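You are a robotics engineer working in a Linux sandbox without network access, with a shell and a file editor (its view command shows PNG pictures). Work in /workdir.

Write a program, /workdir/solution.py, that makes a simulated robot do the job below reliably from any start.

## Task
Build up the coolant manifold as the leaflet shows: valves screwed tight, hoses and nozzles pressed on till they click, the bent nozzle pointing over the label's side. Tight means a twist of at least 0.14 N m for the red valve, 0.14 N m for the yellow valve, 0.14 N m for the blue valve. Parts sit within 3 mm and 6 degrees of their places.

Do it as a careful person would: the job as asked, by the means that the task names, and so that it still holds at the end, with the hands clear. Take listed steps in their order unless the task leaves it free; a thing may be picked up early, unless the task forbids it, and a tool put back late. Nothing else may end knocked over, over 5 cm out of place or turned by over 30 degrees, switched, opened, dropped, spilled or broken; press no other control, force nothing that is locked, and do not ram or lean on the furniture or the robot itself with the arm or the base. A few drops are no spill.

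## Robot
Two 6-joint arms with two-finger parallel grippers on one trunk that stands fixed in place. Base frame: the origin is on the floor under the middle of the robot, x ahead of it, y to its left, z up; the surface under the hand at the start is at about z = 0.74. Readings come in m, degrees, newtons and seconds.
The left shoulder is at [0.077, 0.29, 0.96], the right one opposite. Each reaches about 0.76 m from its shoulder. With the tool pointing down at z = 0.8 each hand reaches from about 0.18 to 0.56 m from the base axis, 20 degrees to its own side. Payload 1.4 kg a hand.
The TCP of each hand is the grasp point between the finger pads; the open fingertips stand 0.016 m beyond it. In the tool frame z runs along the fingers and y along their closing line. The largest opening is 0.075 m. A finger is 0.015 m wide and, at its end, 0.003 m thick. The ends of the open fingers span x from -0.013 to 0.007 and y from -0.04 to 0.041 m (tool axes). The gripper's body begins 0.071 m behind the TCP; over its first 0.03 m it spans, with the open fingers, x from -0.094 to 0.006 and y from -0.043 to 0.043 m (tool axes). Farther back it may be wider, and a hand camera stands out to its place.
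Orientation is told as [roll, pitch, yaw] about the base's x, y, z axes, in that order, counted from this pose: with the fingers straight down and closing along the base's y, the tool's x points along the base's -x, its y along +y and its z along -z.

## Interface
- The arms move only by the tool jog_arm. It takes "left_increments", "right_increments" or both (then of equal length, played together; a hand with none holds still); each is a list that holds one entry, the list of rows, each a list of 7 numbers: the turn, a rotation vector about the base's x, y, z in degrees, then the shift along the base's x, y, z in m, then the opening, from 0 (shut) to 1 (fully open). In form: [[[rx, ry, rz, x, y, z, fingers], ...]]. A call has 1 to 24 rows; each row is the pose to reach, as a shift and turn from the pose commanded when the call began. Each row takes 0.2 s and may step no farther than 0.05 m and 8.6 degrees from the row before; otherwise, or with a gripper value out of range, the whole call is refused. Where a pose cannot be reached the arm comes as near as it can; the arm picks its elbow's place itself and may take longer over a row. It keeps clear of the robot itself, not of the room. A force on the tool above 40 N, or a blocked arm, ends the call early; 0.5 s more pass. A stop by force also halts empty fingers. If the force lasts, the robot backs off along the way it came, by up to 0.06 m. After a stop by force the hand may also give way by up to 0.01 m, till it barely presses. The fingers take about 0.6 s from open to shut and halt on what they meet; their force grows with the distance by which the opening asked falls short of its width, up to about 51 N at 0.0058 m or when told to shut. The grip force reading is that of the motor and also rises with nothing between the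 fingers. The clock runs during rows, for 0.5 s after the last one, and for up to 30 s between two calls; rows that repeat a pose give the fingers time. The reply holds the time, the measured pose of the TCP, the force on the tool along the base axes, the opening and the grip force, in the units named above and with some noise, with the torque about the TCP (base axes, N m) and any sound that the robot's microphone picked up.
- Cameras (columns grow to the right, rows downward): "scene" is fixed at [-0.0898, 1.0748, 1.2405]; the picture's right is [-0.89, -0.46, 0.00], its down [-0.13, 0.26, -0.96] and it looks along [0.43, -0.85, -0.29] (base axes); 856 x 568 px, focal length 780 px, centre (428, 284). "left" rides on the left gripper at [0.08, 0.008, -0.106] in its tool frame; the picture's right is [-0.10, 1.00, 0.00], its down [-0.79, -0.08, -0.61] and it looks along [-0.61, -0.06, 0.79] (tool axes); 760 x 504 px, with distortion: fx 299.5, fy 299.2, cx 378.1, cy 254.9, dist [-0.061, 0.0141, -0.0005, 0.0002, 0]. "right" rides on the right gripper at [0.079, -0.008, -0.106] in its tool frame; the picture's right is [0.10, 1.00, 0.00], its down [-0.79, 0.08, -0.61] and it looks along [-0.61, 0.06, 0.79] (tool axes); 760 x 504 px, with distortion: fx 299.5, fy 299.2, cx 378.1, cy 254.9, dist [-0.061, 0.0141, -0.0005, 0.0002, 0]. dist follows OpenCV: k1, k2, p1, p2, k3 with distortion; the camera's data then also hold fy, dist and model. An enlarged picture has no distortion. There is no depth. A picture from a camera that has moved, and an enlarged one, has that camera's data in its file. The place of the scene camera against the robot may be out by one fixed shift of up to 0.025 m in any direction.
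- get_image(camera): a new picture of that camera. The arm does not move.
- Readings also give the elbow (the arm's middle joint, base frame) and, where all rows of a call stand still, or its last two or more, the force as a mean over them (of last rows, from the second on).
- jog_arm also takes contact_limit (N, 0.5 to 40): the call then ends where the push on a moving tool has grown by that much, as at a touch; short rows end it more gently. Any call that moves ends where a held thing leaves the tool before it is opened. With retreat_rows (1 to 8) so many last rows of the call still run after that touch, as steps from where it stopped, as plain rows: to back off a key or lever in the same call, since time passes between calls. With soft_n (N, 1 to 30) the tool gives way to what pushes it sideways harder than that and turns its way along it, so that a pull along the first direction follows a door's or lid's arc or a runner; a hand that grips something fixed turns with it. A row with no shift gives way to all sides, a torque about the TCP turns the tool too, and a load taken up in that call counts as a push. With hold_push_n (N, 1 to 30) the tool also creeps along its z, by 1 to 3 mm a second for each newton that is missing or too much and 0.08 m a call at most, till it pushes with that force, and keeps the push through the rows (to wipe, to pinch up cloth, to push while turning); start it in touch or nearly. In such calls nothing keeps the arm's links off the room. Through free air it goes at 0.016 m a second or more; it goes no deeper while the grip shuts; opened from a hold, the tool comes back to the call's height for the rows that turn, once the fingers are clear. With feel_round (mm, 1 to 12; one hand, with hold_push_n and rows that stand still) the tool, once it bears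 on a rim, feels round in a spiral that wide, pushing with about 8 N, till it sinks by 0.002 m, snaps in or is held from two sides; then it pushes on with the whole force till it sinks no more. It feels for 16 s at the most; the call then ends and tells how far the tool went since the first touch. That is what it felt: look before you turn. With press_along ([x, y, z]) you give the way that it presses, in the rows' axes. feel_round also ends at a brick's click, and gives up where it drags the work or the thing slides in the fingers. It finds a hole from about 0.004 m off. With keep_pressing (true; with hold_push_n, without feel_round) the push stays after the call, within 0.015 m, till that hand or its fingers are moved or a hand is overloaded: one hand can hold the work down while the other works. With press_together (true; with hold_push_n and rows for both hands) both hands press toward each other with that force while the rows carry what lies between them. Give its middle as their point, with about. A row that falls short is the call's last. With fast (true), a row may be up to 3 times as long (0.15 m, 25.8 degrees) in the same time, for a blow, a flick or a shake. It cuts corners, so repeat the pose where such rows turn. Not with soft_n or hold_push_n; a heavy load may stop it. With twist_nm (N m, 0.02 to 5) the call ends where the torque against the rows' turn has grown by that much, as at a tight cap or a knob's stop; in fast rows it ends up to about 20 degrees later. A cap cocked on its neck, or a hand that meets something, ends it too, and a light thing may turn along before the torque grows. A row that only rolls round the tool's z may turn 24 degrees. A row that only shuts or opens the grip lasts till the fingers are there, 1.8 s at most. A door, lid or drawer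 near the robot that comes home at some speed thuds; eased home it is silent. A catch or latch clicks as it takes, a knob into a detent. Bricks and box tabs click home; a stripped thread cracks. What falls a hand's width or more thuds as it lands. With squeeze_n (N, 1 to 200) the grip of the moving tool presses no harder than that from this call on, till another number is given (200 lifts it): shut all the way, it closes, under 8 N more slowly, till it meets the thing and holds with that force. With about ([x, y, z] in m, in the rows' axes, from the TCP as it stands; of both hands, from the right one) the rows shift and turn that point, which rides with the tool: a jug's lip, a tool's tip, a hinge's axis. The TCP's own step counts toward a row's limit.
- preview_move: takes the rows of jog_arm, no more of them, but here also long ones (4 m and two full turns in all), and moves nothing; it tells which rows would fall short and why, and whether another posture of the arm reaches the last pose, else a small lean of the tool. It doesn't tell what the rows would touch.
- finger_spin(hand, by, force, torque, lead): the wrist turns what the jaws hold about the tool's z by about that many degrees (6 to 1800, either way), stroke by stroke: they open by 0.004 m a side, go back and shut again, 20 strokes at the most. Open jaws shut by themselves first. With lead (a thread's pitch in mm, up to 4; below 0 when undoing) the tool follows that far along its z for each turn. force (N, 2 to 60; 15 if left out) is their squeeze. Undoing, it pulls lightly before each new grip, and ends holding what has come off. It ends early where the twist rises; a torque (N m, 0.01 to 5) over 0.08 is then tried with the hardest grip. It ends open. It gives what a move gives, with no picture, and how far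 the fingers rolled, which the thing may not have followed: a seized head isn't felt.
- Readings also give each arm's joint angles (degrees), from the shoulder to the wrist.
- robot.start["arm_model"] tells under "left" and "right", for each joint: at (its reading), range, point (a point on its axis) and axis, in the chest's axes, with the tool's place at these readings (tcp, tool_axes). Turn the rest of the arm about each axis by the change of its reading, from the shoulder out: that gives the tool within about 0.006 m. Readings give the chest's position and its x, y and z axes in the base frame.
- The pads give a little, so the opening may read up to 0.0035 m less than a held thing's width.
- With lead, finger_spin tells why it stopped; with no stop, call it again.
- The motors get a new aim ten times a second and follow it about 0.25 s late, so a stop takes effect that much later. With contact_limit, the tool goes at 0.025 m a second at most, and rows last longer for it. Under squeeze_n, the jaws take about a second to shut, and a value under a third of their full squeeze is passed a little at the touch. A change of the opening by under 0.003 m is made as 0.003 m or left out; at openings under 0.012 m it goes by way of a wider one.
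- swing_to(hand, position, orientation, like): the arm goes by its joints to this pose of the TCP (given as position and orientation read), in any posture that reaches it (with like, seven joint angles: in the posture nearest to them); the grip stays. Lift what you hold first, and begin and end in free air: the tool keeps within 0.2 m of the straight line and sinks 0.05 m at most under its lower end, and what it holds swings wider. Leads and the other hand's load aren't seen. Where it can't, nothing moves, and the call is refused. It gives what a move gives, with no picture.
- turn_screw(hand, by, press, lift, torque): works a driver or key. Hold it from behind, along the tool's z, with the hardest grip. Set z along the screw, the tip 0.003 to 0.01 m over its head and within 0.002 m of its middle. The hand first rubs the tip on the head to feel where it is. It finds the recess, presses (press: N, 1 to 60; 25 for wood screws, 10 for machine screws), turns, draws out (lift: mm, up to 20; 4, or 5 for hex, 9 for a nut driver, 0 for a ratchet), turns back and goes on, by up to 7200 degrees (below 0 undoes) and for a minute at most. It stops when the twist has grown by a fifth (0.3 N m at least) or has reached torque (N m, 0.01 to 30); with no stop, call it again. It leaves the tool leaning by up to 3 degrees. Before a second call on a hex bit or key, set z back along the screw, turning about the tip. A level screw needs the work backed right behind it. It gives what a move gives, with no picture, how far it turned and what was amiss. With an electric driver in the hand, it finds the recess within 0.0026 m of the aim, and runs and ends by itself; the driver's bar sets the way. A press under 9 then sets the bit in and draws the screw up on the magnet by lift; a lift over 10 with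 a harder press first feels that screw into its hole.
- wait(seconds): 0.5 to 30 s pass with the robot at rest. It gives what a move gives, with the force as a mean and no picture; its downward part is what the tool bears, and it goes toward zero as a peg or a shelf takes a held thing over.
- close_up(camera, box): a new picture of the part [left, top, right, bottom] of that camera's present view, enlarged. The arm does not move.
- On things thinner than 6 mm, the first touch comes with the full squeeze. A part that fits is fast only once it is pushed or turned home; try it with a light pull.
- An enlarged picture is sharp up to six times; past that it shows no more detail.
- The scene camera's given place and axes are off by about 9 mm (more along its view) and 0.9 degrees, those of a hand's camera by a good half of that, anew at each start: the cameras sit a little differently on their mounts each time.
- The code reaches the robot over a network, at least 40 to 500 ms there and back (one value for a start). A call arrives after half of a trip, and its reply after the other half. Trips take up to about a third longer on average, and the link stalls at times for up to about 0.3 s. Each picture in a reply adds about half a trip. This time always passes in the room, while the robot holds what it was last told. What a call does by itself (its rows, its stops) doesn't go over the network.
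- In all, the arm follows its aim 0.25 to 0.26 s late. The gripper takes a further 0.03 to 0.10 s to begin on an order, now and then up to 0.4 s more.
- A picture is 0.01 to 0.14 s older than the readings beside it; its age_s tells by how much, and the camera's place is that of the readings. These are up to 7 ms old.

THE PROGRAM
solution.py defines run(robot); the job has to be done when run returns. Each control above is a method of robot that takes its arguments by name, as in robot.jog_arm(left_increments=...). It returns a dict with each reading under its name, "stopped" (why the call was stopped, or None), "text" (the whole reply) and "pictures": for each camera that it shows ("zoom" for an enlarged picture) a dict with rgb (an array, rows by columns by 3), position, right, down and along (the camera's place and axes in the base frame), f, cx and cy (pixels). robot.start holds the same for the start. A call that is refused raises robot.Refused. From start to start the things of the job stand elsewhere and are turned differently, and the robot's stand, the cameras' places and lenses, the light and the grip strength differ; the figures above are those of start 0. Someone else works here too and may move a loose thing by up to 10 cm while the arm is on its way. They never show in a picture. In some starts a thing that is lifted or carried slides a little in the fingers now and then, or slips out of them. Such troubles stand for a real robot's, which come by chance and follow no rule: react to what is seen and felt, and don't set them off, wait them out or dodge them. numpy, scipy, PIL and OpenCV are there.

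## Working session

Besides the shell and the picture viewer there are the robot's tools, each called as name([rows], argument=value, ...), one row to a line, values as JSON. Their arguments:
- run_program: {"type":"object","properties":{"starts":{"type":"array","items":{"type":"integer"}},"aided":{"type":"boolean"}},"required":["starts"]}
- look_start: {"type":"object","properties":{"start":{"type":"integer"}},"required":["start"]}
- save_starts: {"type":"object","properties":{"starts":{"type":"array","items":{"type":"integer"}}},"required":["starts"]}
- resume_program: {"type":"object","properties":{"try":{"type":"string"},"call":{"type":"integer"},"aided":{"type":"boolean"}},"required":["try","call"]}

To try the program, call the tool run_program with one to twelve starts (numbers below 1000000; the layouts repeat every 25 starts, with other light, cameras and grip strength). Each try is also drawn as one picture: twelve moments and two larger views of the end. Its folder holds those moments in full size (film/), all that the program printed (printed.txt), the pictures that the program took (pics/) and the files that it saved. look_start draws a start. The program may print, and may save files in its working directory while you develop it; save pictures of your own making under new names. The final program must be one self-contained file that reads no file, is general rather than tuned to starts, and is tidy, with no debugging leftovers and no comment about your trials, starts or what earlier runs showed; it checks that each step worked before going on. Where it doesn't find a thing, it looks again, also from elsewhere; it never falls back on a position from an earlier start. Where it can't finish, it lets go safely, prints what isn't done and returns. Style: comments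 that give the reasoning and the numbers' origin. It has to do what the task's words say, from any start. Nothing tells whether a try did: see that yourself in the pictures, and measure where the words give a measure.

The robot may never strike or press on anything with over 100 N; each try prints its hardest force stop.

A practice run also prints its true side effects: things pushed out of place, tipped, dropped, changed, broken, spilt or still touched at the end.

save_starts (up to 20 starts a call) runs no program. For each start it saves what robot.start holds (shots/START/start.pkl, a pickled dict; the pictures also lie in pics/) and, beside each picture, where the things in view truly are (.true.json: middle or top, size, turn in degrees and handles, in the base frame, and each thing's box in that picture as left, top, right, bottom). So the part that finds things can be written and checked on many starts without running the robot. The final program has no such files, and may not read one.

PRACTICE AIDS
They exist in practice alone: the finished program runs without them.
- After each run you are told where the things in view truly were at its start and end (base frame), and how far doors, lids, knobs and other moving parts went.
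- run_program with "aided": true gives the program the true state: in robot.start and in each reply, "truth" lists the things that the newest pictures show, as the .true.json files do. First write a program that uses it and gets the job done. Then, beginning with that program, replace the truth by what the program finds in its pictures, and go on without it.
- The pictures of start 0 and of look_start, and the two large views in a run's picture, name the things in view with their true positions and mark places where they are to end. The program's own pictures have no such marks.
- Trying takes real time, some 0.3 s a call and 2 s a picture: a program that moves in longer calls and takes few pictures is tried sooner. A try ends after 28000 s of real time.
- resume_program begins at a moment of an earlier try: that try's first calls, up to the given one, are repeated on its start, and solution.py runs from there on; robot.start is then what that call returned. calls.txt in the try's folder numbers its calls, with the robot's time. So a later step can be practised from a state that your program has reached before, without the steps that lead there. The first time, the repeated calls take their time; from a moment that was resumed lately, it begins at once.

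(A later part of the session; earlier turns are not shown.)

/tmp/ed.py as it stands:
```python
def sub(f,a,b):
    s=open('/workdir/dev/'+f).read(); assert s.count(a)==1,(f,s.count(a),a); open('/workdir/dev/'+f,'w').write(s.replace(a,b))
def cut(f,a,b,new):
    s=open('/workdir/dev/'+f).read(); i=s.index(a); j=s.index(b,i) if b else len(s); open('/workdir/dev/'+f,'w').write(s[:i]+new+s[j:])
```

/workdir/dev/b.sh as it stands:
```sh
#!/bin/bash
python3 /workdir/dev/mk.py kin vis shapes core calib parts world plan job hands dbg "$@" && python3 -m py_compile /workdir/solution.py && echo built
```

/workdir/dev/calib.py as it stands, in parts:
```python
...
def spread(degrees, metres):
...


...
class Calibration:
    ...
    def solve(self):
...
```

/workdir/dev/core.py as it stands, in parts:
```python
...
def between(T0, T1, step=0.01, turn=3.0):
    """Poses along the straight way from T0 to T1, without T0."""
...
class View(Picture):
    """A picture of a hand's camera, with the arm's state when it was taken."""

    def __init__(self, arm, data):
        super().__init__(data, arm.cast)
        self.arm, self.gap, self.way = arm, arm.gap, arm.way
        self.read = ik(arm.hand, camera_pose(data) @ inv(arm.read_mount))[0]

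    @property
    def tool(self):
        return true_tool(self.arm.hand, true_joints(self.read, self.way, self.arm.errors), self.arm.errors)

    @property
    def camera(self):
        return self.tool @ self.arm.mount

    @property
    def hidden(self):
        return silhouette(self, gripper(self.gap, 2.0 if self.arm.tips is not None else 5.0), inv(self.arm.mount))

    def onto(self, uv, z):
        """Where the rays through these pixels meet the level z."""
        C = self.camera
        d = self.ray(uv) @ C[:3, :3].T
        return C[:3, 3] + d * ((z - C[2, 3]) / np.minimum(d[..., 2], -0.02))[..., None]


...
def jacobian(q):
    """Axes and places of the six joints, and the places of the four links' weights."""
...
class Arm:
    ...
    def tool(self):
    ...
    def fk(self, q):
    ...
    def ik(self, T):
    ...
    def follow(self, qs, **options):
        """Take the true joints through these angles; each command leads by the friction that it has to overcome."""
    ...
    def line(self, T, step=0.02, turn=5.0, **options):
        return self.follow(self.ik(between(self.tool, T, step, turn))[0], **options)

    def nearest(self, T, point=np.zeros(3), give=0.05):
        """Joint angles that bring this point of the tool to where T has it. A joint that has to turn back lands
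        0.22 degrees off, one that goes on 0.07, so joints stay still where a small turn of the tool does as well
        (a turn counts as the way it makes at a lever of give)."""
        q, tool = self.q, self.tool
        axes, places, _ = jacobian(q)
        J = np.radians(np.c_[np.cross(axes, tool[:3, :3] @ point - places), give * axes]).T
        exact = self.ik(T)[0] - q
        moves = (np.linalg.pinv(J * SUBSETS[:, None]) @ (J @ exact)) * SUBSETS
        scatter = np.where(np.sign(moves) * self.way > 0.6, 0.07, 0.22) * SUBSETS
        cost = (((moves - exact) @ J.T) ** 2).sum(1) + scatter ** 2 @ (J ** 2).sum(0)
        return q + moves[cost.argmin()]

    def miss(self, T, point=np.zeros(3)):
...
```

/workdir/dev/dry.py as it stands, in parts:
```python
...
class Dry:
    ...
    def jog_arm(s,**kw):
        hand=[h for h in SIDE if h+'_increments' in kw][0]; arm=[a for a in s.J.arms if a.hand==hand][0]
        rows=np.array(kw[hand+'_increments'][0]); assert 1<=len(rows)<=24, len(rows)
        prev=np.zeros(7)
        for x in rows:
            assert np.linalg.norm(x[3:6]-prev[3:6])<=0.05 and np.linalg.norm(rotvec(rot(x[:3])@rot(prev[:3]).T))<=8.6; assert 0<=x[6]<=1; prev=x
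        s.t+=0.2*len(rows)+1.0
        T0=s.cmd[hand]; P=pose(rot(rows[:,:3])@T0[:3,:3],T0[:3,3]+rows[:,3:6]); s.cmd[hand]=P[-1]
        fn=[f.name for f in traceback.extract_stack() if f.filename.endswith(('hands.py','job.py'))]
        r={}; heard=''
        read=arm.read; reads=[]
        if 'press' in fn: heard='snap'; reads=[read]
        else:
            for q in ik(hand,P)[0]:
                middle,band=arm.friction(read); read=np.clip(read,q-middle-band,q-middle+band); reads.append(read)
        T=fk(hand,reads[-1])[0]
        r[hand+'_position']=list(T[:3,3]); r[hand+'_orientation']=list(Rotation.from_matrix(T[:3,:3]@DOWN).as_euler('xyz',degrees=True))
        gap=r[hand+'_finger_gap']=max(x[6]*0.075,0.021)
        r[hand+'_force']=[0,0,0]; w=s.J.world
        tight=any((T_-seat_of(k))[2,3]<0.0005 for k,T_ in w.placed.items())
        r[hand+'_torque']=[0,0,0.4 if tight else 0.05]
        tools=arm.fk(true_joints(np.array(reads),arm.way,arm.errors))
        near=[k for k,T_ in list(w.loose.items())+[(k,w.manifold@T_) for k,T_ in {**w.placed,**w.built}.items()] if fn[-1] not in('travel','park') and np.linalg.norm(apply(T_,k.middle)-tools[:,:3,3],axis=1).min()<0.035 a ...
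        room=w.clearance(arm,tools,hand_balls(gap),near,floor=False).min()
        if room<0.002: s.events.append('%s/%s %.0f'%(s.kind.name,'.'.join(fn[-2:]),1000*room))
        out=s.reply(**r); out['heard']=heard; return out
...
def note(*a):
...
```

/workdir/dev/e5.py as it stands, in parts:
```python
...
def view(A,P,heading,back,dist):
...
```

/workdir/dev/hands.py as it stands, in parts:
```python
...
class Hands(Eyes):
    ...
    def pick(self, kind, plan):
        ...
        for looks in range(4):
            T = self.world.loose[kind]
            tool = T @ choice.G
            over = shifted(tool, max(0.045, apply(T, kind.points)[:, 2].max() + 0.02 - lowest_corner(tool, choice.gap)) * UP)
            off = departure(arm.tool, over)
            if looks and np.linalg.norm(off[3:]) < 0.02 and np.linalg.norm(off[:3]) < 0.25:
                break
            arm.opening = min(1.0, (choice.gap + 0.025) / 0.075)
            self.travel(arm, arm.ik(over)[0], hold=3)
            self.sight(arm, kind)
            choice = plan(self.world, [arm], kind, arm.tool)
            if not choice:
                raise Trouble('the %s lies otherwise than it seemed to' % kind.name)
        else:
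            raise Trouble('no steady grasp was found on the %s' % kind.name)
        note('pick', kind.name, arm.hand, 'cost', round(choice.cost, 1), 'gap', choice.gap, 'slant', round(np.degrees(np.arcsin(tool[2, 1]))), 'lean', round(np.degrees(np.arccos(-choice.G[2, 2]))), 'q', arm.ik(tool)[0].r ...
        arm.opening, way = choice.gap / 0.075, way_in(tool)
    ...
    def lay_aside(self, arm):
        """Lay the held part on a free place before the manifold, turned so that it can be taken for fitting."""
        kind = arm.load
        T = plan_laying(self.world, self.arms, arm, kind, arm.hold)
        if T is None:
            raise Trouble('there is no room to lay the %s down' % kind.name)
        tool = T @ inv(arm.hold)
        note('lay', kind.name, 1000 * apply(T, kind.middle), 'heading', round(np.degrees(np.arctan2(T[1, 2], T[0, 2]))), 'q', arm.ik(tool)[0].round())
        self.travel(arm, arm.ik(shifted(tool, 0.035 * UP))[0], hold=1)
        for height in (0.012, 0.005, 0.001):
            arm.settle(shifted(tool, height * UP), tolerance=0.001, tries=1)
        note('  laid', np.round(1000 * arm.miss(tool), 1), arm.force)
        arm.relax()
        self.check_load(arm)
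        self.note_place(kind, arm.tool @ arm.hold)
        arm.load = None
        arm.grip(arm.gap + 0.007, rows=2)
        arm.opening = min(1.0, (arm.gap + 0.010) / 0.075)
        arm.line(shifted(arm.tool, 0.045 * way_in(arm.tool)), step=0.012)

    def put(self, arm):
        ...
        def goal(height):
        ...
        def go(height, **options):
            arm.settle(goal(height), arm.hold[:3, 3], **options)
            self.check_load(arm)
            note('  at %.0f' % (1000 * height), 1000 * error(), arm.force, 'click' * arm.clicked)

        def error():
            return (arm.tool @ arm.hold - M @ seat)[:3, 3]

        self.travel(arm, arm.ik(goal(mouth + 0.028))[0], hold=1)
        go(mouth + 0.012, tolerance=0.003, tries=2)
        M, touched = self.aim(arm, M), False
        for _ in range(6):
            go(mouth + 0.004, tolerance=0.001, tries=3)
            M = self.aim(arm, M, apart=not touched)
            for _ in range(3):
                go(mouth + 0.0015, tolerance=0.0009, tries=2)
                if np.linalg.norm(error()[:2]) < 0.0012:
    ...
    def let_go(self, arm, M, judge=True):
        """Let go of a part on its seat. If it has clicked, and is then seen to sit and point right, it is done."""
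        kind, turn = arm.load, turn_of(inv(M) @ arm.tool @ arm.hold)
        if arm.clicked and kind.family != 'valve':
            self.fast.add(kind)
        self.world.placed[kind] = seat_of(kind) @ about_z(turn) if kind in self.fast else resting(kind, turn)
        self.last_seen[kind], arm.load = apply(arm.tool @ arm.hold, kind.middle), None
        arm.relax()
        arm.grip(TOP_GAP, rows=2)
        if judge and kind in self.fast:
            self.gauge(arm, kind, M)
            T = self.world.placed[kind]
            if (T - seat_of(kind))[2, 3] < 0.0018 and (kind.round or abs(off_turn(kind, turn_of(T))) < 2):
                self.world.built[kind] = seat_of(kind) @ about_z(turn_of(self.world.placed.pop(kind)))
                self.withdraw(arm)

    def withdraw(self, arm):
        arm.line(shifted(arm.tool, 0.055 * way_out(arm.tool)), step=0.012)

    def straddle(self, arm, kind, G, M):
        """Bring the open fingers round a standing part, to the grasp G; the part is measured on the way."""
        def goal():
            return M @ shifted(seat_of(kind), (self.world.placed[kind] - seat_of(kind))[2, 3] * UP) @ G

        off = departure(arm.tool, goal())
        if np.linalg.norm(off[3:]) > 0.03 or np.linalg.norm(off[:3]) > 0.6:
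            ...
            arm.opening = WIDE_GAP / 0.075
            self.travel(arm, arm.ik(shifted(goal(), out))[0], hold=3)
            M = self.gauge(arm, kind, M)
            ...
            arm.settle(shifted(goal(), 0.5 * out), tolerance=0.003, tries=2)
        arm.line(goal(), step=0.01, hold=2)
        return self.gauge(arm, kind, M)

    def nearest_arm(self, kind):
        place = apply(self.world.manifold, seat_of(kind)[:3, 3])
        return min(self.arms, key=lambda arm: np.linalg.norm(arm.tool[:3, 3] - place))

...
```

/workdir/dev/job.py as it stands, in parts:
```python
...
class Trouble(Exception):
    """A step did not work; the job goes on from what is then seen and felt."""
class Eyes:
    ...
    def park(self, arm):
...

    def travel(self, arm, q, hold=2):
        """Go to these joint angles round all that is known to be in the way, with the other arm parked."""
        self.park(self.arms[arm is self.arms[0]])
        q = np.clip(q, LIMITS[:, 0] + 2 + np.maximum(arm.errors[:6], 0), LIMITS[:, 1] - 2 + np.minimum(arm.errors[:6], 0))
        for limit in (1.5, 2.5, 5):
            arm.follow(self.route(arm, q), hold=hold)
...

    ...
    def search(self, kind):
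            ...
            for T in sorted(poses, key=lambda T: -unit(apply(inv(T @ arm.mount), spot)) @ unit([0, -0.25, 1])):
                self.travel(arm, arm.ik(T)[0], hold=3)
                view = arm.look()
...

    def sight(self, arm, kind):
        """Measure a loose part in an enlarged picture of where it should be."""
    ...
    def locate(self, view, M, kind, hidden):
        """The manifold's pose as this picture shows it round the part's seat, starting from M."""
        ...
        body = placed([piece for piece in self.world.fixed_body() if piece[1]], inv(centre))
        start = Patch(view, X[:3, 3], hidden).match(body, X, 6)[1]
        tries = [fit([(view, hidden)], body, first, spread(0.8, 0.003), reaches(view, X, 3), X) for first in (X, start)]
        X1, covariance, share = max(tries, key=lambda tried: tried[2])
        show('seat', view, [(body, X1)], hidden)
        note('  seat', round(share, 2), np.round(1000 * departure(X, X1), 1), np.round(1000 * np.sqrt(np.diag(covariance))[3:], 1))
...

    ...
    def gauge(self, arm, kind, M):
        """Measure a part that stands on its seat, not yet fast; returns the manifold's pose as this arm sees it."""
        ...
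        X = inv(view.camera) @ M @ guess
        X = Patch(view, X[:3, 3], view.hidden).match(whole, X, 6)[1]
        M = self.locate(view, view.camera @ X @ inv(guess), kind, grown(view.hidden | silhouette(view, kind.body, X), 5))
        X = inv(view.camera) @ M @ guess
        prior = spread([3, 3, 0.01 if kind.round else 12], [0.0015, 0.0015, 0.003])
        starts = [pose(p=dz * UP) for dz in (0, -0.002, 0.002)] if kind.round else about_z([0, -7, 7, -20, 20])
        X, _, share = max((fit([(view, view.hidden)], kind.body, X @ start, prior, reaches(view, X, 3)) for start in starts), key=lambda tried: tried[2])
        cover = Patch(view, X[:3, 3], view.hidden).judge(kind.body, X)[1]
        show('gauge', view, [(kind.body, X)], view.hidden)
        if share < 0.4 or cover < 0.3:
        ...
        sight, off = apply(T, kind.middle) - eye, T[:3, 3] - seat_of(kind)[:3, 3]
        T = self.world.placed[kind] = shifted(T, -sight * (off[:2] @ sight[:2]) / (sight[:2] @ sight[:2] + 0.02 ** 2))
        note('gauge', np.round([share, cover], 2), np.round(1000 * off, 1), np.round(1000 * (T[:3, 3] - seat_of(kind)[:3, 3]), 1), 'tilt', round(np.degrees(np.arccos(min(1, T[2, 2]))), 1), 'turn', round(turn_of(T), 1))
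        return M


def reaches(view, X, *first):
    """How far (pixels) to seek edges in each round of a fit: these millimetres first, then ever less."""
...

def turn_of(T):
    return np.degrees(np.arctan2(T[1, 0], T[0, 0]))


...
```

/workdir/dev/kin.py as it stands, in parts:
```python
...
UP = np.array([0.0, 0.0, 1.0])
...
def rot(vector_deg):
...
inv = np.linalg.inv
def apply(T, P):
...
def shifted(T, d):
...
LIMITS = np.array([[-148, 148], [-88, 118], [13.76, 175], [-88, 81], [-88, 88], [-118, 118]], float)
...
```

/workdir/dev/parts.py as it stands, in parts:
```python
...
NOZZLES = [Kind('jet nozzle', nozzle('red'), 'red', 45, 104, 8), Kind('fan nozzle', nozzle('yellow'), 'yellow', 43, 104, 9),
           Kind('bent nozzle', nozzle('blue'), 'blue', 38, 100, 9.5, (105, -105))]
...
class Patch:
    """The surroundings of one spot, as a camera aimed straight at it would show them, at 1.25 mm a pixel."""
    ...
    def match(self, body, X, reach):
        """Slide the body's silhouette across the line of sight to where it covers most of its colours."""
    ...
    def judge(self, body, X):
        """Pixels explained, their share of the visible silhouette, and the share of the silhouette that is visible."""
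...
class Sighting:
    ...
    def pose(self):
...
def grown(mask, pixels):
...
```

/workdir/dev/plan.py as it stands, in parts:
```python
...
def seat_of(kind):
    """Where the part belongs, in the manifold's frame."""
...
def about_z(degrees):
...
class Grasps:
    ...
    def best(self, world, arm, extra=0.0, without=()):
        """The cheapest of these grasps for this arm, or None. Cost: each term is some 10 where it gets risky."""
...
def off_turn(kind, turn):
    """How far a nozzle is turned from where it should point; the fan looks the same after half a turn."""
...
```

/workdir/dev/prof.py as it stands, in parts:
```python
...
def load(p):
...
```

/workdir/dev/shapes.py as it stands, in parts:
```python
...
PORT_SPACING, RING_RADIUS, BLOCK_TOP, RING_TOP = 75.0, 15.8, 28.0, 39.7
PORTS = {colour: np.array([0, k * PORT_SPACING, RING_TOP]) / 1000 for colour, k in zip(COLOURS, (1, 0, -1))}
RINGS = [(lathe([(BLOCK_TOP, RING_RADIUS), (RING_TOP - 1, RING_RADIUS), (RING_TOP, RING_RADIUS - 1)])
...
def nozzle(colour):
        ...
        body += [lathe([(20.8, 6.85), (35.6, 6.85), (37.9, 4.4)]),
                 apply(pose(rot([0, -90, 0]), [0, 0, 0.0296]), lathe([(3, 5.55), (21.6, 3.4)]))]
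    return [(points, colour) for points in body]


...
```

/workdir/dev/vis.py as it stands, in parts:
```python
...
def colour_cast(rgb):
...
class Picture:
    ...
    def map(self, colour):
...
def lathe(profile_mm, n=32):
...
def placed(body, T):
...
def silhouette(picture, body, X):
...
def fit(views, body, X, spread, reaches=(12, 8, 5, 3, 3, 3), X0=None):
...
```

```bash
cd /workdir/dev; for f in core parts job hands plan shapes; do cp $f.py old/${f}_047.py; done; cat > /tmp/e.py <<'EOF'
import sys; sys.path.insert(0,'/tmp')
from ed import *
sub('core.py','''    @property
    def mount(self):''','''    def joints(self, T, point=np.zeros(3)):
        """Joint angles for T. Where the wrist is at its limit the tool leans, but this point of it still gets there."""
        low, high = LIMITS[:, 0] + 2 + np.maximum(self.errors[:6], 0), LIMITS[:, 1] - 2 + np.minimum(self.errors[:6], 0)
        q = np.clip(self.ik(T)[0], low, high)
        for _ in range(3):
            tool, (axes, places, _) = self.fk(q), jacobian(q)
            J = np.radians(np.cross(axes, tool[:3, :3] @ point - places))[:3]
            q[:3] += np.linalg.solve(J @ J.T + 0.0003 ** 2 * np.eye(3), J @ (apply(T, point) - apply(tool, point)))
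            q = np.clip(q, low, high)
        return q

    @property
    def mount(self):''')
sub('core.py',"return self.follow(self.ik(between(self.tool, T, step, turn))[0], **options)","return self.follow([self.joints(P) for P in between(self.tool, T, step, turn)], **options)")
sub('core.py',"exact = self.ik(T)[0] - q","exact = self.joints(T, point) - q")
sub('job.py','''    def travel(self, arm, q, hold=2):
        """Go to these joint angles round all that is known to be in the way, with the other arm parked."""
        self.park(self.arms[arm is self.arms[0]])
        q = np.clip(q, LIMITS[:, 0] + 2 + np.maximum(arm.errors[:6], 0), LIMITS[:, 1] - 2 + np.minimum(arm.errors[:6], 0))
''','''    def travel(self, arm, T, hold=2):
        """Go to this pose round all that is known to be in the way, with the other arm parked."""
        self.park(self.arms[arm is self.arms[0]])
        q = arm.joints(T)
''')
sub('job.py',"self.travel(arm, arm.ik(T)[0], hold=3)","self.travel(arm, T, hold=3)")
sub('hands.py',"self.travel(arm, arm.ik(over)[0], hold=3)","self.travel(arm, over, hold=3)")
sub('hands.py',"self.travel(arm, arm.ik(shifted(tool, 0.035 * UP))[0], hold=1)","self.travel(arm, shifted(tool, 0.035 * UP), hold=1)")
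sub('hands.py',"self.travel(arm, arm.ik(goal(mouth + 0.028))[0], hold=1)","self.travel(arm, goal(mouth + 0.028), hold=1)")
sub('hands.py',"self.travel(arm, arm.ik(shifted(goal(), out))[0], hold=3)","self.travel(arm, shifted(goal(), out), hold=3)")
sub('hands.py','''        arm.line(goal(), step=0.01, hold=2)
        return self.gauge(arm, kind, M)
''','''        arm.line(goal(), step=0.01, hold=2)
        if arm.miss(goal())[2] > 0.012:
            self.withdraw(arm)
            raise Trouble('a finger has come down on the %s' % kind.name)
        return self.gauge(arm, kind, M)
''')
cut('hands.py',"        if judge and kind in self.fast:","    def withdraw(self, arm):",'''        if judge and kind in self.fast:
            self.gauge(arm, kind, M)
            self.approve(arm, kind)

    def approve(self, arm, kind):
        """A part is done if it has clicked, and was seen to sit and to point right within half of what the task allows."""
        T = self.world.placed[kind]
        if kind in self.fast and (T - seat_of(kind))[2, 3] < 0.0018 and (kind.round or abs(off_turn(kind, turn_of(T))) < 2.5):
            self.world.built[kind] = seat_of(kind) @ about_z(turn_of(self.world.placed.pop(kind)))
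            self.withdraw(arm)
        return kind in self.world.built

''')
sub('hands.py','''"""Let go of a part on its seat. If it has clicked, and is then seen to sit and point right, it is done."""''','''"""Let go of a part on its seat, and judge it if it has clicked."""''')
sub('hands.py','''            T = self.world.placed[kind]
            turn = 0.0 if kind.round else np.clip''','''            if self.approve(arm, kind):
                return
            T = self.world.placed[kind]
            turn = 0.0 if kind.round else np.clip''')
sub('job.py','''        X = Patch(view, X[:3, 3], view.hidden).match(whole, X, 6)[1]
        M = self.locate(view, view.camera @ X @ inv(guess), kind, grown(view.hidden | silhouette(view, kind.body, X), 5))
        X = inv(view.camera) @ M @ guess
        prior = spread([3, 3, 0.01 if kind.round else 12], [0.0015, 0.0015, 0.003])
''','''        X = align(view, view.hidden, whole, X)[0]
        M = self.locate(view, view.camera @ X @ inv(guess), kind, grown(view.hidden | silhouette(view, kind.body, X), 5))
        X = inv(view.camera) @ M @ guess
        lean, off = (1, 0.0007) if kind in self.fast else (3, 0.0015)
        prior = spread([lean, lean, 0.01 if kind.round else 12], [off, off, 0.003])
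''')
sub('job.py','''        cover = Patch(view, X[:3, 3], view.hidden).judge(kind.body, X)[1]
''','''        if kind is NOZZLES[2]:
            note('  mouth', mouth_turn(view, X))
            X = X @ about_z(mouth_turn(view, X))
        cover = Patch(view, X[:3, 3], view.hidden).judge(kind.body, X)[1]
''')
sub('job.py','''        start = Patch(view, X[:3, 3], hidden).match(body, X, 6)[1]
        tries = [fit([(view, hidden)], body, first, spread(0.8, 0.003), reaches(view, X, 3), X) for first in (X, start)]
        X1, covariance, share = max(tries, key=lambda tried: tried[2])
''','''        X1, covariance, share = align(view, hidden, body, X)
''')
sub('job.py','''def turn_of(T):''','''def align(view, hidden, body, X):
    """Fit something that stands about where X has it, starting both there and from where its colours match best."""
    starts = X, Patch(view, X[:3, 3], hidden).match(body, X, 6)[1]
    return max((fit([(view, hidden)], body, start, spread(0.8, 0.003), reaches(view, X, 3), X) for start in starts), key=lambda tried: tried[2])


def mouth_turn(view, X):
    """A spout that points at the camera hardly shows in the outline, but its mouth does: a dark spot 4.8 mm across in
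    the blue. Gives the turn from X that this spot tells, or 0 if it is not in sight."""
    blue = view.map('blue') > 0.5
    count, labels, stats, centres = cv2.connectedComponentsWithStats((~blue).astype(np.uint8), connectivity=4)
    eye, per_mm = inv(X), view.f[0] / X[2, 3] / 1000
    for k in np.flatnonzero((stats[:, 4] > 4 * per_mm ** 2) & (stats[:, 4] < 35 * per_mm ** 2)):
        ray = eye[:3, :3] @ view.ray(centres[k])
        x, y, _ = 1000 * eye[:3, 3] + ray * (SPOUT_HEIGHT - 1000 * eye[2, 3]) / ray[2]
        if abs(np.hypot(x, y) - SPOUT_LENGTH) < 4 and view.rgb[labels == k, 2].mean() < 0.6 * view.rgb[blue, 2].mean():
            return np.degrees(np.arctan2(-y, -x))
    return 0.0


def turn_of(T):''')
sub('shapes.py',"apply(pose(rot([0, -90, 0]), [0, 0, 0.0296]), lathe([(3, 5.55), (21.6, 3.4)]))]","apply(pose(rot([0, -90, 0]), SPOUT_HEIGHT / 1000 * UP), lathe([(3, 5.55), (SPOUT_LENGTH, 3.4)]))]")
sub('shapes.py',"PORTS = {","SPOUT_HEIGHT, SPOUT_LENGTH = 29.6, 21.6\nPORTS = {")
EOF
python3 /tmp/e.py; grep -n "travel(" *.py | grep -v "^[xe]" ; cat dry.py | head -80; cat shapefit.py | head -30
```

```text
hands.py:18:            self.travel(arm, over, hold=3)
hands.py:53:        self.travel(arm, shifted(tool, 0.035 * UP), hold=1)
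hands.py:87:        self.travel(arm, goal(mouth + 0.028), hold=1)
hands.py:155:            self.travel(arm, shifted(goal(), out), hold=3)
job.py:30:    def travel(self, arm, T, hold=2):
job.py:127:                self.travel(arm, T, hold=3)
y3.py:24:    self.travel(arm, arm.ik(goal(mouth + 0.028))[0], hold=1)
"""Kinematic dry run of the whole job from the saved surveys: vision is replaced by the believed poses."""
import sys,pickle,time,traceback; sys.path.insert(0,'/workdir/dev')
import job,hands,core,plan
from hands import *
job.Job=job.Eyes
VERB='-v' in sys.argv
LOG=[]
class Dry:
    class Refused(Exception): pass
    def __init__(s,J): s.J=J; s.t=0; s.calls=0; s.worst=(1,''); s.cmd={}; s.events=[]
    def reply(s,**k):
        s.calls+=1; return dict(stopped=None,heard='',text='',time=s.t,**k)
    def swing_to(s,hand,position,orientation,like):
        s.cmd[hand]=pose(Rotation.from_euler('xyz',orientation,degrees=True).as_matrix()@DOWN,position); s.t+=1; return s.reply()
    def jog_arm(s,**kw):
        hand=[h for h in SIDE if h+'_increments' in kw][0]; arm=[a for a in s.J.arms if a.hand==hand][0]
        rows=np.array(kw[hand+'_increments'][0]); assert 1<=len(rows)<=24, len(rows)
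        prev=np.zeros(7)
        for x in rows:
            assert np.linalg.norm(x[3:6]-prev[3:6])<=0.05 and np.linalg.norm(rotvec(rot(x[:3])@rot(prev[:3]).T))<=8.6; assert 0<=x[6]<=1; prev=x
        s.t+=0.2*len(rows)+1.0
        T0=s.cmd[hand]; P=pose(rot(rows[:,:3])@T0[:3,:3],T0[:3,3]+rows[:,3:6]); s.cmd[hand]=P[-1]
        fn=[f.name for f in traceback.extract_stack() if f.filename.endswith(('hands.py','job.py'))]
        r={}; heard=''
        read=arm.read; reads=[]
        if 'press' in fn: heard='snap'; reads=[read]
        else:
            for q in ik(hand,P)[0]:
                middle,band=arm.friction(read); read=np.clip(read,q-middle-band,q-middle+band); reads.append(read)
        T=fk(hand,reads[-1])[0]
        r[hand+'_position']=list(T[:3,3]); r[hand+'_orientation']=list(Rotation.from_matrix(T[:3,:3]@DOWN).as_euler('xyz',degrees=True))
        gap=r[hand+'_finger_gap']=max(x[6]*0.075,0.021)
        r[hand+'_force']=[0,0,0]; w=s.J.world
        tight=any((T_-seat_of(k))[2,3]<0.0005 for k,T_ in w.placed.items())
        r[hand+'_torque']=[0,0,0.4 if tight else 0.05]
        tools=arm.fk(true_joints(np.array(reads),arm.way,arm.errors))
        near=[k for k,T_ in list(w.loose.items())+[(k,w.manifold@T_) for k,T_ in {**w.placed,**w.built}.items()] if fn[-1] not in('travel','park') and np.linalg.norm(apply(T_,k.middle)-tools[:,:3,3],axis=1).min()<0.035 and (k is s.kind or k in column_of(s.kind))]
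        room=w.clearance(arm,tools,hand_balls(gap),near,floor=False).min()
        if room<0.002: s.events.append('%s/%s %.0f'%(s.kind.name,'.'.join(fn[-2:]),1000*room))
        out=s.reply(**r); out['heard']=heard; return out
def getJ(s):
    J=pickle.load(open(f'/tmp/J{s}.pkl','rb'))
    J.world.loose={[k for k in KINDS if k.name==kk.name][0]:T for kk,T in J.world.loose.items()}
    J.__class__=hands.Job; J.world.placed={}; J.lost=set(); J.fast=set(); J.last_seen={k:apply(T,k.middle) for k,T in J.world.loose.items()}
    D=Dry(J); J.latest={}; D.kind=KINDS[0]
    for a in J.arms:
        a.both=J.arms; a.anchored=True; a.robot,a.latest,a.load,a.hold,a.clicked=D,J.latest,None,None,False
        q=PARK*[SIDE[a.hand],1,1,1,1,1]; T=fk(a.hand,q)[0]; a.command=q; D.cmd[a.hand]=T; a.opening=1.0
        J.latest.update({a.hand+'_joint angles':[0]*7,a.hand+'_position':list(T[:3,3]),a.hand+'_orientation':list(Rotation.from_matrix(T[:3,:3]@DOWN).as_euler('xyz',degrees=True)),a.hand+'_finger_gap':0.075,a.hand+'_force':[0,0,0],'stopped':None})
    return J,D
def note(*a):
    LOG.append(a)
    if VERB and not str(a[0]).startswith('  '): print('[%d %.0f]'%(D.calls,D.t),*a)
core.lag=lambda *a:None
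for m in (job,hands,core): m.note=note; m.show=lambda *a:None; m.checkpoint=lambda *a,**k:None; m.STATE=dict(n=0); m.print=lambda *a:None
def look(s,*a,**k): s.robot.t+=0.4; s.robot.calls+=1
Arm.look=look
def sight(s,arm,kind): arm.look()
Eyes.sight=sight
Eyes.feel=lambda s,*a,**k:None
def aim(s,arm,M,apart=True): arm.look(); return M
Eyes.aim=aim
def gauge(s,arm,kind,M): arm.look(); return M
Eyes.gauge=gauge
def search(s,kind): raise Trouble('search '+kind.name)
Eyes.search=search
_pick=Hands.pick
def pick(s,kind,*a): D.kind=kind; return _pick(s,kind,*a)
Hands.pick=pick
_adv=hands.Job.advance
def adv(s,kind,*a): D.kind=kind; return _adv(s,kind,*a)
hands.Job.advance=adv
if __name__=='__main__':
  np.set_printoptions(precision=2,suppress=True,linewidth=200)
  for s in [int(a) for a in sys.argv[1:] if a[0]!='-']:
    J,D=getJ(s); LOG.clear(); t0=time.time(); res='ok'
    try: J.build()
    except Trouble as e: res=str(e)
    except Exception: res=traceback.format_exc()
    c=lambda w:sum(a[0]==w for a in LOG)
import sys; sys.path.insert(0,'/workdir/dev')
from vis import *
from mont import mont
np.set_printoptions(precision=2,suppress=True,linewidth=200)
L=pickle.load(open('/workdir/runs/012_start11/log.pkl','rb'))
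def ball(z,p): return lathe([(z-12,p['b0']),(z-9.5,p['b1']),(z-7,p['b2']),(z-5,p['b3']),(z-2.5,p['b4']),(z-1,p['b5']),(z,p['b6'])])
BALL=dict(b0=5,b1=6.5,b2=7,b3=7,b4=6.2,b5=5.2,b6=3.9)
def valve(p): return [(lathe([(0,p['s']),(2.5,p['s'])]),'brass'),(lathe([(2.5,p['t']),(9,p['t'])]),None),(lathe([(p['k0'],13),(p['k0']+1,p['kr']),(p['k1']-1,p['kr']),(p['k1'],13)]),'brass'),
  (lathe([(p['k1'],11),(p['z1'],p['r']),(p['z2'],p['r2'])]),'red'),(lathe([(p['c0'],p['cr']),(p['c1'],p['cr'])]),'red'),(ball(61,p),'red')]
def hose(p):
    b=[(lathe([(0,p['r0']),(p['z0'],11),(p['z1'],11),(p['z2'],p['r2'])]),'grey')]
    for k in (0,16): b.append((lathe([(k+p['l0'],p['q0']),(k+p['l1'],p['q1']),(k+p['l2'],p['q1']),(k+p['l3'],p['q3'])]),'grey'))
    return b+[(ball(60,p),'grey')]
def cup(p,c): return [(lathe([(0,p['r0']),(p['z0'],11),(p['z1'],11)]),c),(lathe([(p['z1'],p['r1']),(p['z2'],p['r1']),(p['z3'],p['r3'])]),c)]
CUP=dict(r0=10.3,z0=.7,z1=12,r1=10.4,z2=14.5,z3=20.5,r3=7)
def jet(p): return cup(p,'red')+[(lathe([(p['z3'],p['r3']),(45,p['r4'])]),'red')]
def bent(p): return cup(p,'blue')+[(lathe([(p['z3'],p['r4']),(p['z4'],p['r4']),(38,p['r5'])]),'blue'),(apply(pose(rot([-90,0,0]),[0,0,p['zs']/1000]),lathe([(3,p['s0']),(p['ys'],p['s1'])])),'blue')]
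def fan(p): return cup(p,'yellow')+[(np.vstack([block([-p['w0'],p['w0']],[-p['t0'],p['t0']],[20]),block([-p['w1'],p['w1']],[-p['t1'],p['t1']],[p['zz']]),block([-p['w2'],p['w2']],[-p['t1']+.5,p['t1']-.5],[43])]),'yellow')]
S={'red valve':(valve,dict(s=5,t=5.7,k0=9,k1=23,kr=14,z1=47,r=11,z2=49.5,r2=8.5,c0=31,c1=39,cr=12.3,**BALL),61,97),
'short jointed hose':(hose,dict(r0=10.3,z0=.7,z1=12,z2=17,r2=7,l0=16.5,q0=10,l1=17.5,q1=11,l2=24,l3=32,q3=6.8,**BALL),60,90),
'jet nozzle':(jet,dict(r4=3,**CUP),45,104),'bent nozzle':(bent,dict(r4=7,z4=35,r5=4,zs=30,s0=5,ys=22,s1=3.2,**CUP),38,100),
'fan nozzle':(fan,dict(w0=5.5,t0=3,w1=16,t1=2.5,zz=42,w2=15.5,**CUP),43,104)}
ims=[]
for name,(F,p0,Ln,tilt) in S.items():
    if name[0] not in 'sb': continue
    V=[]
    for n,t,w,z in L:
        if n!=name: continue
        cast=colour_cast(w['rgb']); pic=Picture(z,cast); C=camera_pose(z); body=F(p0)
        m=np.maximum.reduce([pic.map(c) for _,c in body if c])>0.5
```

```bash
cd /workdir/dev; cat > /tmp/t.py <<'EOF'
import sys; sys.path.insert(0,'/workdir/dev')
from job import *
import glob
cast=colour_cast(cv2.imread('/workdir/shots/11/pics/000_right.png')[...,::-1]) if glob.glob('/workdir/shots/11/pics/000_right.png') else None
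print(cast, glob.glob('/workdir/shots/11/*'), glob.glob('/workdir/shots/11/pics/*'))
if cast is None: cast=colour_cast(pickle.load(open('/workdir/shots/11/start.pkl','rb'))['pictures']['right']['rgb'])
for n in (648,652,664,668,680,684,699,701,708):
    d=pickle.load(open('/workdir/runs/047_start11/d%d_gauge.pkl'%n,'rb'))
    p=Picture(dict(rgb=cv2.imdecode(d['jpg'],1),f=d['f'][0],cx=d['centre'][0]+.5,cy=d['centre'][1]+.5),cast)
    print(n,mouth_turn(p,d['items'][0]))
EOF
python3 /tmp/t.py; python3 dry.py 0 11; ./b.sh y2
```

```text
[ 0.01979561 -0.06664313] ['/workdir/shots/11/start.pkl', '/workdir/shots/11/pics'] ['/workdir/shots/11/pics/000_scene.png', '/workdir/shots/11/pics/000_left.json', '/workdir/shots/11/pics/000_left.png', '/workdir/shots/11/pics/000_scene.json', '/workdir/shots/11/pics/000_scene.true.json', '/workdir/shots/11/pics/000_right.true.json', '/workdir/shots/11/pics/000_right.png', '/workdir/shots/11/pics/000_left.true.json', '/workdir/shots/11/pics/000_right.json']
648 -24.44405621180265
652 -22.40259000659846
664 2.0918125232623628
668 -9.394047350274814
680 -2.501871982420015
684 -12.461413853820774
699 0.2598802110590965
701 -0.05304029733682024
708 0.18365008399489122
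L0 ok cpu 31 sim 960 calls 452 lays 5 above 5 early [] risky [] trouble [] touch ['bent nozzle/advance.press_from_above 2', 'bent nozzle/press_from_above.let_go 2']
L11 ok cpu 31 sim 958 calls 450 lays 5 above 5 early [] risky [] trouble [] touch []
built
```

run_program(starts=[201,210,213,204,217,202,207,220])

```text
start 201: the program ran to its end; ended at 1241 s after 621 calls; force stops 0; side effects: none; picture: runs/048_start201/film.png
truly, at the start (base frame, m): red valve middle [0.38, -0.048, 0.753], turned -149.0 degrees; long jointed hose middle [0.586, -0.424, 0.798], turned -97.0 degrees; jet nozzle middle [0.378, -0.147, 0.748], turned 92.0 degrees; yellow valve middle [0.616, 0.014, 0.753], turned 125.0 degrees; short jointed hose middle [0.555, -0.273, 0.755], turned -130.0 degrees; fan nozzle middle [0.39, -0.329, 0.749], turned -64.0 degrees; blue valve middle [0.437, 0.022, 0.753], turned -101.0 degrees; medium jointed hose middle [0.604, -0.204, 0.751], turned 153.0 degrees; bent nozzle middle [0.681, -0.457, 0.749], turned 130.0 degrees; scrap tray middle [0.51, 0.41, 0.754], turned -90.0 degrees; cone head middle [0.49, 0.57, 0.784], turned -90.0 degrees; valve block middle [0.52, 0.18, 0.748], turned -90.0 degrees; hose board middle [0.593, -0.365, 0.751], turned -97.0 degrees; rusty bearing middle [0.59, 0.58, 0.746], turned -90.0 degrees
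truly, at the end (base frame, m): red valve middle [0.53, -0.005, 0.804], turned 177.0 degrees; long jointed hose middle [0.53, -0.005, 0.868], turned -97.0 degrees; jet nozzle middle [0.53, -0.005, 0.924], turned 140.0 degrees; yellow valve middle [0.53, -0.08, 0.804], turned 31.0 degrees; short jointed hose middle [0.53, -0.08, 0.852], turned -143.0 degrees; fan nozzle middle [0.53, -0.08, 0.891], turned 90.0 degrees; blue valve middle [0.53, -0.155, 0.804], turned 136.0 degrees; medium jointed hose middle [0.53, -0.155, 0.86], turned -147.0 degrees; bent nozzle middle [0.524, -0.155, 0.905], turned -90.0 degrees; scrap tray middle [0.51, 0.41, 0.754], turned -90.0 degrees; hose board middle [0.592, -0.364, 0.751], turned -98.0 degrees; valve block middle [0.52, 0.18, 0.748], turned -90.0 degrees
yellow valve: the fingers missed the yellow valve
yellow valve: the yellow valve is not where it was
yellow valve: the yellow valve lies otherwise than it seemed to

start 210: the program ran to its end; ended at 923 s after 470 calls; force stops 0; side effects: none; picture: runs/048_start210/film.png
truly, at the start (base frame, m): red valve middle [0.542, 0.148, 0.753], turned -55.0 degrees; long jointed hose middle [0.573, -0.403, 0.798], turned -83.0 degrees; jet nozzle middle [0.753, -0.213, 0.748], turned -150.0 degrees; yellow valve middle [0.527, -0.073, 0.753], turned 153.0 degrees; short jointed hose middle [0.406, 0.047, 0.751], turned 137.0 degrees; fan nozzle middle [0.593, -0.161, 0.749], turned 79.0 degrees; blue valve middle [0.322, 0.047, 0.753], turned 116.0 degrees; medium jointed hose middle [0.443, -0.305, 0.751], turned 88.0 degrees; bent nozzle middle [0.571, -0.005, 0.749], turned -60.0 degrees; valve block middle [0.47, 0.23, 0.748], turned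 -90.0 degrees; hose board middle [0.565, -0.344, 0.751], turned -83.0 degrees
truly, at the end (base frame, m): red valve middle [0.48, 0.045, 0.804], turned 145.0 degrees; long jointed hose middle [0.48, 0.045, 0.868], turned -53.0 degrees; jet nozzle middle [0.762, -0.207, 0.748], turned -110.0 degrees; yellow valve middle [0.48, -0.03, 0.804], turned -119.0 degrees; short jointed hose middle [0.48, -0.03, 0.852], turned -165.0 degrees; fan nozzle middle [0.593, -0.161, 0.749], turned 79.0 degrees; blue valve middle [0.48, -0.105, 0.804], turned 162.0 degrees; medium jointed hose middle [0.48, -0.105, 0.86], turned -154.0 degrees; bent nozzle middle [0.571, -0.005, 0.749], turned -60.0 degrees; scrap tray middle [0.46, 0.46, 0.754], turned -90.0 degrees; cone head middle [0.44, 0.62, 0.784], turned -90.0 degrees; hose board middle [0.564, -0.343, 0.751], turned -83.0 degrees; valve block middle [0.47, 0.23, 0.748], turned -90.0 degrees; rusty bearing middle [0.54, 0.63, 0.746], turned -90.0 degrees
red valve: the red valve is not in the fingers
jet nozzle: the fingers missed the jet nozzle
jet nozzle: the jet nozzle lies otherwise than it seemed to
jet nozzle: no hand can get at the jet nozzle
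jet nozzle: no hand can get at the jet nozzle
jet nozzle: no hand can get at the jet nozzle
jet nozzle: no hand can get at the jet nozzle
jet nozzle: no hand can get at the jet nozzle
jet nozzle: no hand can get at the jet nozzle
jet nozzle: no hand can get at the jet nozzle
jet nozzle: no hand can get at the jet nozzle

start 213: the program ran to its end; ended at 831 s after 444 calls; force stops 0; side effects: none; picture: runs/048_start213/film.png
truly, at the start (base frame, m): red valve middle [0.498, 0.047, 0.756], turned 116.0 degrees; long jointed hose middle [0.59, -0.408, 0.798], turned -83.0 degrees; jet nozzle middle [0.447, -0.204, 0.748], turned 117.0 degrees; yellow valve middle [0.44, -0.051, 0.753], turned 138.0 degrees; short jointed hose middle [0.521, -0.132, 0.751], turned 73.0 degrees; fan nozzle middle [0.7, -0.369, 0.749], turned -167.0 degrees; blue valve middle [0.629, 0.172, 0.753], turned 51.0 degrees; medium jointed hose middle [0.737, -0.327, 0.751], turned 59.0 degrees; bent nozzle middle [0.479, -0.312, 0.749], turned -176.0 degrees; valve block middle [0.47, 0.18, 0.748], turned -90.0 degrees
truly, at the end (base frame, m): long jointed hose middle [0.48, -0.005, 0.868], turned -110.0 degrees; jet nozzle middle [0.447, -0.204, 0.748], turned 117.0 degrees; fan nozzle middle [0.7, -0.369, 0.749], turned -167.0 degrees; blue valve middle [0.48, -0.155, 0.804], turned -177.0 degrees; medium jointed hose middle [0.889, -0.411, 0.751], turned -29.0 degrees; bent nozzle middle [0.479, -0.312, 0.749], turned -176.0 degrees; hose board middle [0.582, -0.348, 0.751], turned -83.0 degrees; valve block middle [0.47, 0.18, 0.748], turned -90.0 degrees
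yellow valve: the yellow valve is not in the fingers
medium hose: the fingers missed the medium hose
medium hose: the medium hose is not where it was
medium hose: the medium hose is not where it was
medium hose: no hand can get at the medium hose
medium hose: no hand can get at the medium hose
medium hose: no hand can get at the medium hose
medium hose: no hand can get at the medium hose
medium hose: no hand can get at the medium hose

start 204: the program ran to its end; ended at 1063 s after 605 calls; force stops 0; side effects: none; picture: runs/048_start204/film.png
truly, at the start (base frame, m): red valve middle [0.62, -0.205, 0.753], turned -20.0 degrees; long jointed hose middle [0.638, -0.405, 0.798], turned -91.0 degrees; jet nozzle middle [0.538, -0.293, 0.748], turned -85.0 degrees; yellow valve middle [0.577, 0.006, 0.753], turned -149.0 degrees; short jointed hose middle [0.449, -0.011, 0.751], turned -62.0 degrees; fan nozzle middle [0.511, -0.489, 0.749], turned -26.0 degrees; blue valve middle [0.36, 0.171, 0.753], turned 141.0 degrees; medium jointed hose middle [0.683, -0.375, 0.76], turned 44.0 degrees; bent nozzle middle [0.462, -0.133, 0.749], turned 104.0 degrees; valve block middle [0.52, 0.18, 0.748], turned -90.0 degrees
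truly, at the end (base frame, m): red valve middle [0.53, -0.005, 0.804], turned -161.0 degrees; jet nozzle middle [0.452, 0.319, 0.749], turned -16.0 degrees; yellow valve middle [0.53, -0.08, 0.804], turned 171.0 degrees; short jointed hose middle [0.53, -0.08, 0.852], turned 152.0 degrees; fan nozzle middle [0.511, -0.489, 0.749], turned -26.0 degrees; blue valve middle [0.53, -0.155, 0.804], turned -179.0 degrees; medium jointed hose middle [0.53, -0.155, 0.86], turned -173.0 degrees; bent nozzle middle [0.462, -0.133, 0.749], turned 104.0 degrees; cone head middle [0.49, 0.57, 0.784], turned -90.0 degrees; scrap tray middle [0.51, 0.41, 0.754], turned -90.0 degrees; rusty bearing middle [0.59, 0.58, 0.746], turned -90.0 degrees; valve block middle [0.52, 0.18, 0.748], turned -90.0 degrees
short hose: the short hose is not in the fingers
medium hose: the medium hose is not where it was
jet nozzle: the jet nozzle is not in the fingers
jet nozzle: the jet nozzle is not in the fingers
jet nozzle: the jet nozzle is not where it was
jet nozzle: the jet nozzle is not where it was
jet nozzle: the jet nozzle is not in the fingers

start 217: the program ran to its end; ended at 1113 s after 632 calls; force stops 0; side effects: none; picture: runs/048_start217/film.png
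truly, at the start (base frame, m): red valve middle [0.582, -0.092, 0.753], turned 28.0 degrees; long jointed hose middle [0.575, -0.451, 0.798], turned -76.0 degrees; jet nozzle middle [0.675, -0.545, 0.748], turned -32.0 degrees; yellow valve middle [0.56, -0.198, 0.753], turned 65.0 degrees; short jointed hose middle [0.662, -0.286, 0.751], turned -45.0 degrees; fan nozzle middle [0.449, -0.324, 0.749], turned -2.0 degrees; blue valve middle [0.545, 0.154, 0.753], turned -40.0 degrees; medium jointed hose middle [0.494, -0.385, 0.755], turned 155.0 degrees; bent nozzle middle [0.296, -0.211, 0.749], turned 28.0 degrees; valve block middle [0.47, 0.13, 0.748], turned -90.0 degrees; scrap tray middle [0.46, 0.36, 0.754], turned -90.0 degrees; hose board middle [0.561, -0.392, 0.751], turned -76.0 degrees
truly, at the end (base frame, m): red valve middle [0.48, -0.055, 0.804], turned 174.0 degrees; yellow valve middle [0.48, -0.13, 0.804], turned -126.0 degrees; short jointed hose middle [0.48, -0.13, 0.852], turned -150.0 degrees; fan nozzle middle [0.48, -0.13, 0.891], turned 90.0 degrees; blue valve middle [0.48, -0.205, 0.804], turned 112.0 degrees; medium jointed hose middle [0.48, -0.205, 0.86], turned -149.0 degrees; bent nozzle middle [0.475, -0.205, 0.905], turned -90.0 degrees; cone head middle [0.44, 0.52, 0.784], turned -90.0 degrees; scrap tray middle [0.46, 0.36, 0.754], turned -90.0 degrees; rusty bearing middle [0.54, 0.53, 0.746], turned -90.0 degrees; hose board middle [0.561, -0.392, 0.751], turned -76.0 degrees
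blue valve: the blue valve is not in the fingers
blue valve: the blue valve is not in the fingers

start 202: the program ran to its end; ended at 1260 s after 747 calls; force stops 0; side effects: none; picture: runs/048_start202/film.png
truly, at the start (base frame, m): red valve middle [0.33, 0.248, 0.753], turned 64.0 degrees; long jointed hose middle [0.644, -0.34, 0.798], turned -63.0 degrees; jet nozzle middle [0.451, -0.064, 0.748], turned 175.0 degrees; yellow valve middle [0.446, 0.356, 0.753], turned -123.0 degrees; short jointed hose middle [0.454, -0.282, 0.751], turned 132.0 degrees; fan nozzle middle [0.476, -0.393, 0.749], turned -67.0 degrees; blue valve middle [0.467, 0.045, 0.753], turned -65.0 degrees; medium jointed hose middle [0.656, -0.103, 0.751], turned 66.0 degrees; bent nozzle middle [0.451, 0.141, 0.749], turned -104.0 degrees; valve block middle [0.52, 0.28, 0.748], turned -90.0 degrees; hose board middle [0.617, -0.286, 0.751], turned -63.0 degrees; leaflet middle [0.721, 0.229, 0.873], turned -84.0 degrees
truly, at the end (base frame, m): red valve middle [0.53, 0.095, 0.804], turned 126.0 degrees; long jointed hose middle [0.53, 0.095, 0.868], turned -23.0 degrees; jet nozzle middle [0.53, 0.095, 0.924], turned -157.0 degrees; yellow valve middle [0.53, 0.02, 0.804], turned 162.0 degrees; short jointed hose middle [0.53, 0.02, 0.852], turned -149.0 degrees; fan nozzle middle [0.53, 0.02, 0.891], turned 91.0 degrees; blue valve middle [0.53, -0.055, 0.804], turned 125.0 degrees; medium jointed hose middle [0.53, -0.055, 0.86], turned 15.0 degrees; bent nozzle middle [0.524, -0.055, 0.905], turned -91.0 degrees; scrap tray middle [0.51, 0.51, 0.754], turned -90.0 degrees; cone head middle [0.49, 0.67, 0.784], turned -90.0 degrees; valve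 block middle [0.52, 0.28, 0.748], turned -90.0 degrees
medium hose: the medium hose does not go onto its seat

start 207: the program ran to its end; ended at 1219 s after 657 calls; force stops 0; side effects: none; picture: runs/048_start207/film.png
truly, at the start (base frame, m): red valve middle [0.568, 0.348, 0.753], turned -77.0 degrees; long jointed hose middle [0.612, -0.334, 0.798], turned -103.0 degrees; jet nozzle middle [0.577, 0.049, 0.748], turned -10.0 degrees; yellow valve middle [0.392, 0.02, 0.753], turned 118.0 degrees; short jointed hose middle [0.401, -0.033, 0.751], turned -48.0 degrees; fan nozzle middle [0.447, -0.226, 0.749], turned 90.0 degrees; blue valve middle [0.472, 0.12, 0.753], turned 25.0 degrees; medium jointed hose middle [0.434, -0.446, 0.751], turned -7.0 degrees; bent nozzle middle [0.372, -0.328, 0.749], turned 33.0 degrees; valve block middle [0.47, 0.23, 0.748], turned -90.0 degrees; scrap tray middle [0.46, 0.46, 0.754], turned -90.0 degrees; hose board middle [0.626, -0.275, 0.751], turned -103.0 degrees
truly, at the end (base frame, m): red valve middle [0.48, 0.045, 0.804], turned 176.0 degrees; long jointed hose middle [0.48, 0.045, 0.868], turned -73.0 degrees; jet nozzle middle [0.48, 0.045, 0.924], turned 137.0 degrees; yellow valve middle [0.48, -0.03, 0.804], turned 173.0 degrees; short jointed hose middle [0.48, -0.03, 0.852], turned -150.0 degrees; fan nozzle middle [0.48, -0.03, 0.891], turned 90.0 degrees; blue valve middle [0.48, -0.105, 0.804], turned 165.0 degrees; medium jointed hose middle [0.48, -0.105, 0.86], turned 82.0 degrees; bent nozzle middle [0.474, -0.104, 0.905], turned -91.0 degrees; scrap tray middle [0.46, 0.46, 0.754], turned -90.0 degrees; cone head middle [0.44, 0.62, 0.784], turned -90.0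 degrees; valve block middle [0.47, 0.23, 0.748], turned -90.0 degrees
medium hose: the medium hose is not where it was
jet nozzle: the jet nozzle is not in the fingers
fan nozzle: the fan nozzle no longer stands on its seat

start 220: the program ran to its end; ended at 1085 s after 576 calls; force stops 0; side effects: none; picture: runs/048_start220/film.png
truly, at the start (base frame, m): red valve middle [0.491, 0.228, 0.753], turned 127.0 degrees; long jointed hose middle [0.554, -0.273, 0.798], turned -98.0 degrees; jet nozzle middle [0.481, -0.23, 0.748], turned 132.0 degrees; yellow valve middle [0.411, 0.07, 0.753], turned 125.0 degrees; short jointed hose middle [0.591, 0.044, 0.751], turned -114.0 degrees; fan nozzle middle [0.372, -0.058, 0.749], turned 68.0 degrees; blue valve middle [0.553, 0.274, 0.753], turned -33.0 degrees; medium jointed hose middle [0.619, -0.303, 0.751], turned -61.0 degrees; bent nozzle middle [0.41, -0.22, 0.749], turned -61.0 degrees; scrap tray middle [0.46, 0.56, 0.754], turned -90.0 degrees; valve block middle [0.47, 0.33, 0.748], turned -90.0 degrees; cone head middle [0.44, 0.72, 0.784], turned -90.0 degrees; hose board middle [0.563, -0.214, 0.751], turned -98.0 degrees
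truly, at the end (base frame, m): red valve middle [0.48, 0.145, 0.804], turned 165.0 degrees; long jointed hose middle [0.48, 0.145, 0.868], turned -6.0 degrees; jet nozzle middle [0.48, 0.145, 0.924], turned -147.0 degrees; yellow valve middle [0.48, 0.07, 0.804], turned 139.0 degrees; short jointed hose middle [0.48, 0.07, 0.852], turned 173.0 degrees; fan nozzle middle [0.48, 0.07, 0.891], turned 91.0 degrees; blue valve middle [0.48, -0.005, 0.804], turned 160.0 degrees; medium jointed hose middle [0.48, -0.005, 0.86], turned 137.0 degrees; bent nozzle middle [0.474, -0.005, 0.905], turned -90.0 degrees; scrap tray middle [0.46, 0.56, 0.754], turned -90.0 degrees; valve block middle [0.469, 0.331, 0.748], turned -91.0 degrees; cone head middle [0.44, 0.72, 0.784], turned -90.0 degrees; hose board middle [0.562, -0.214, 0.751], turned -99.0 degrees
medium hose: the medium hose is not where it was
```

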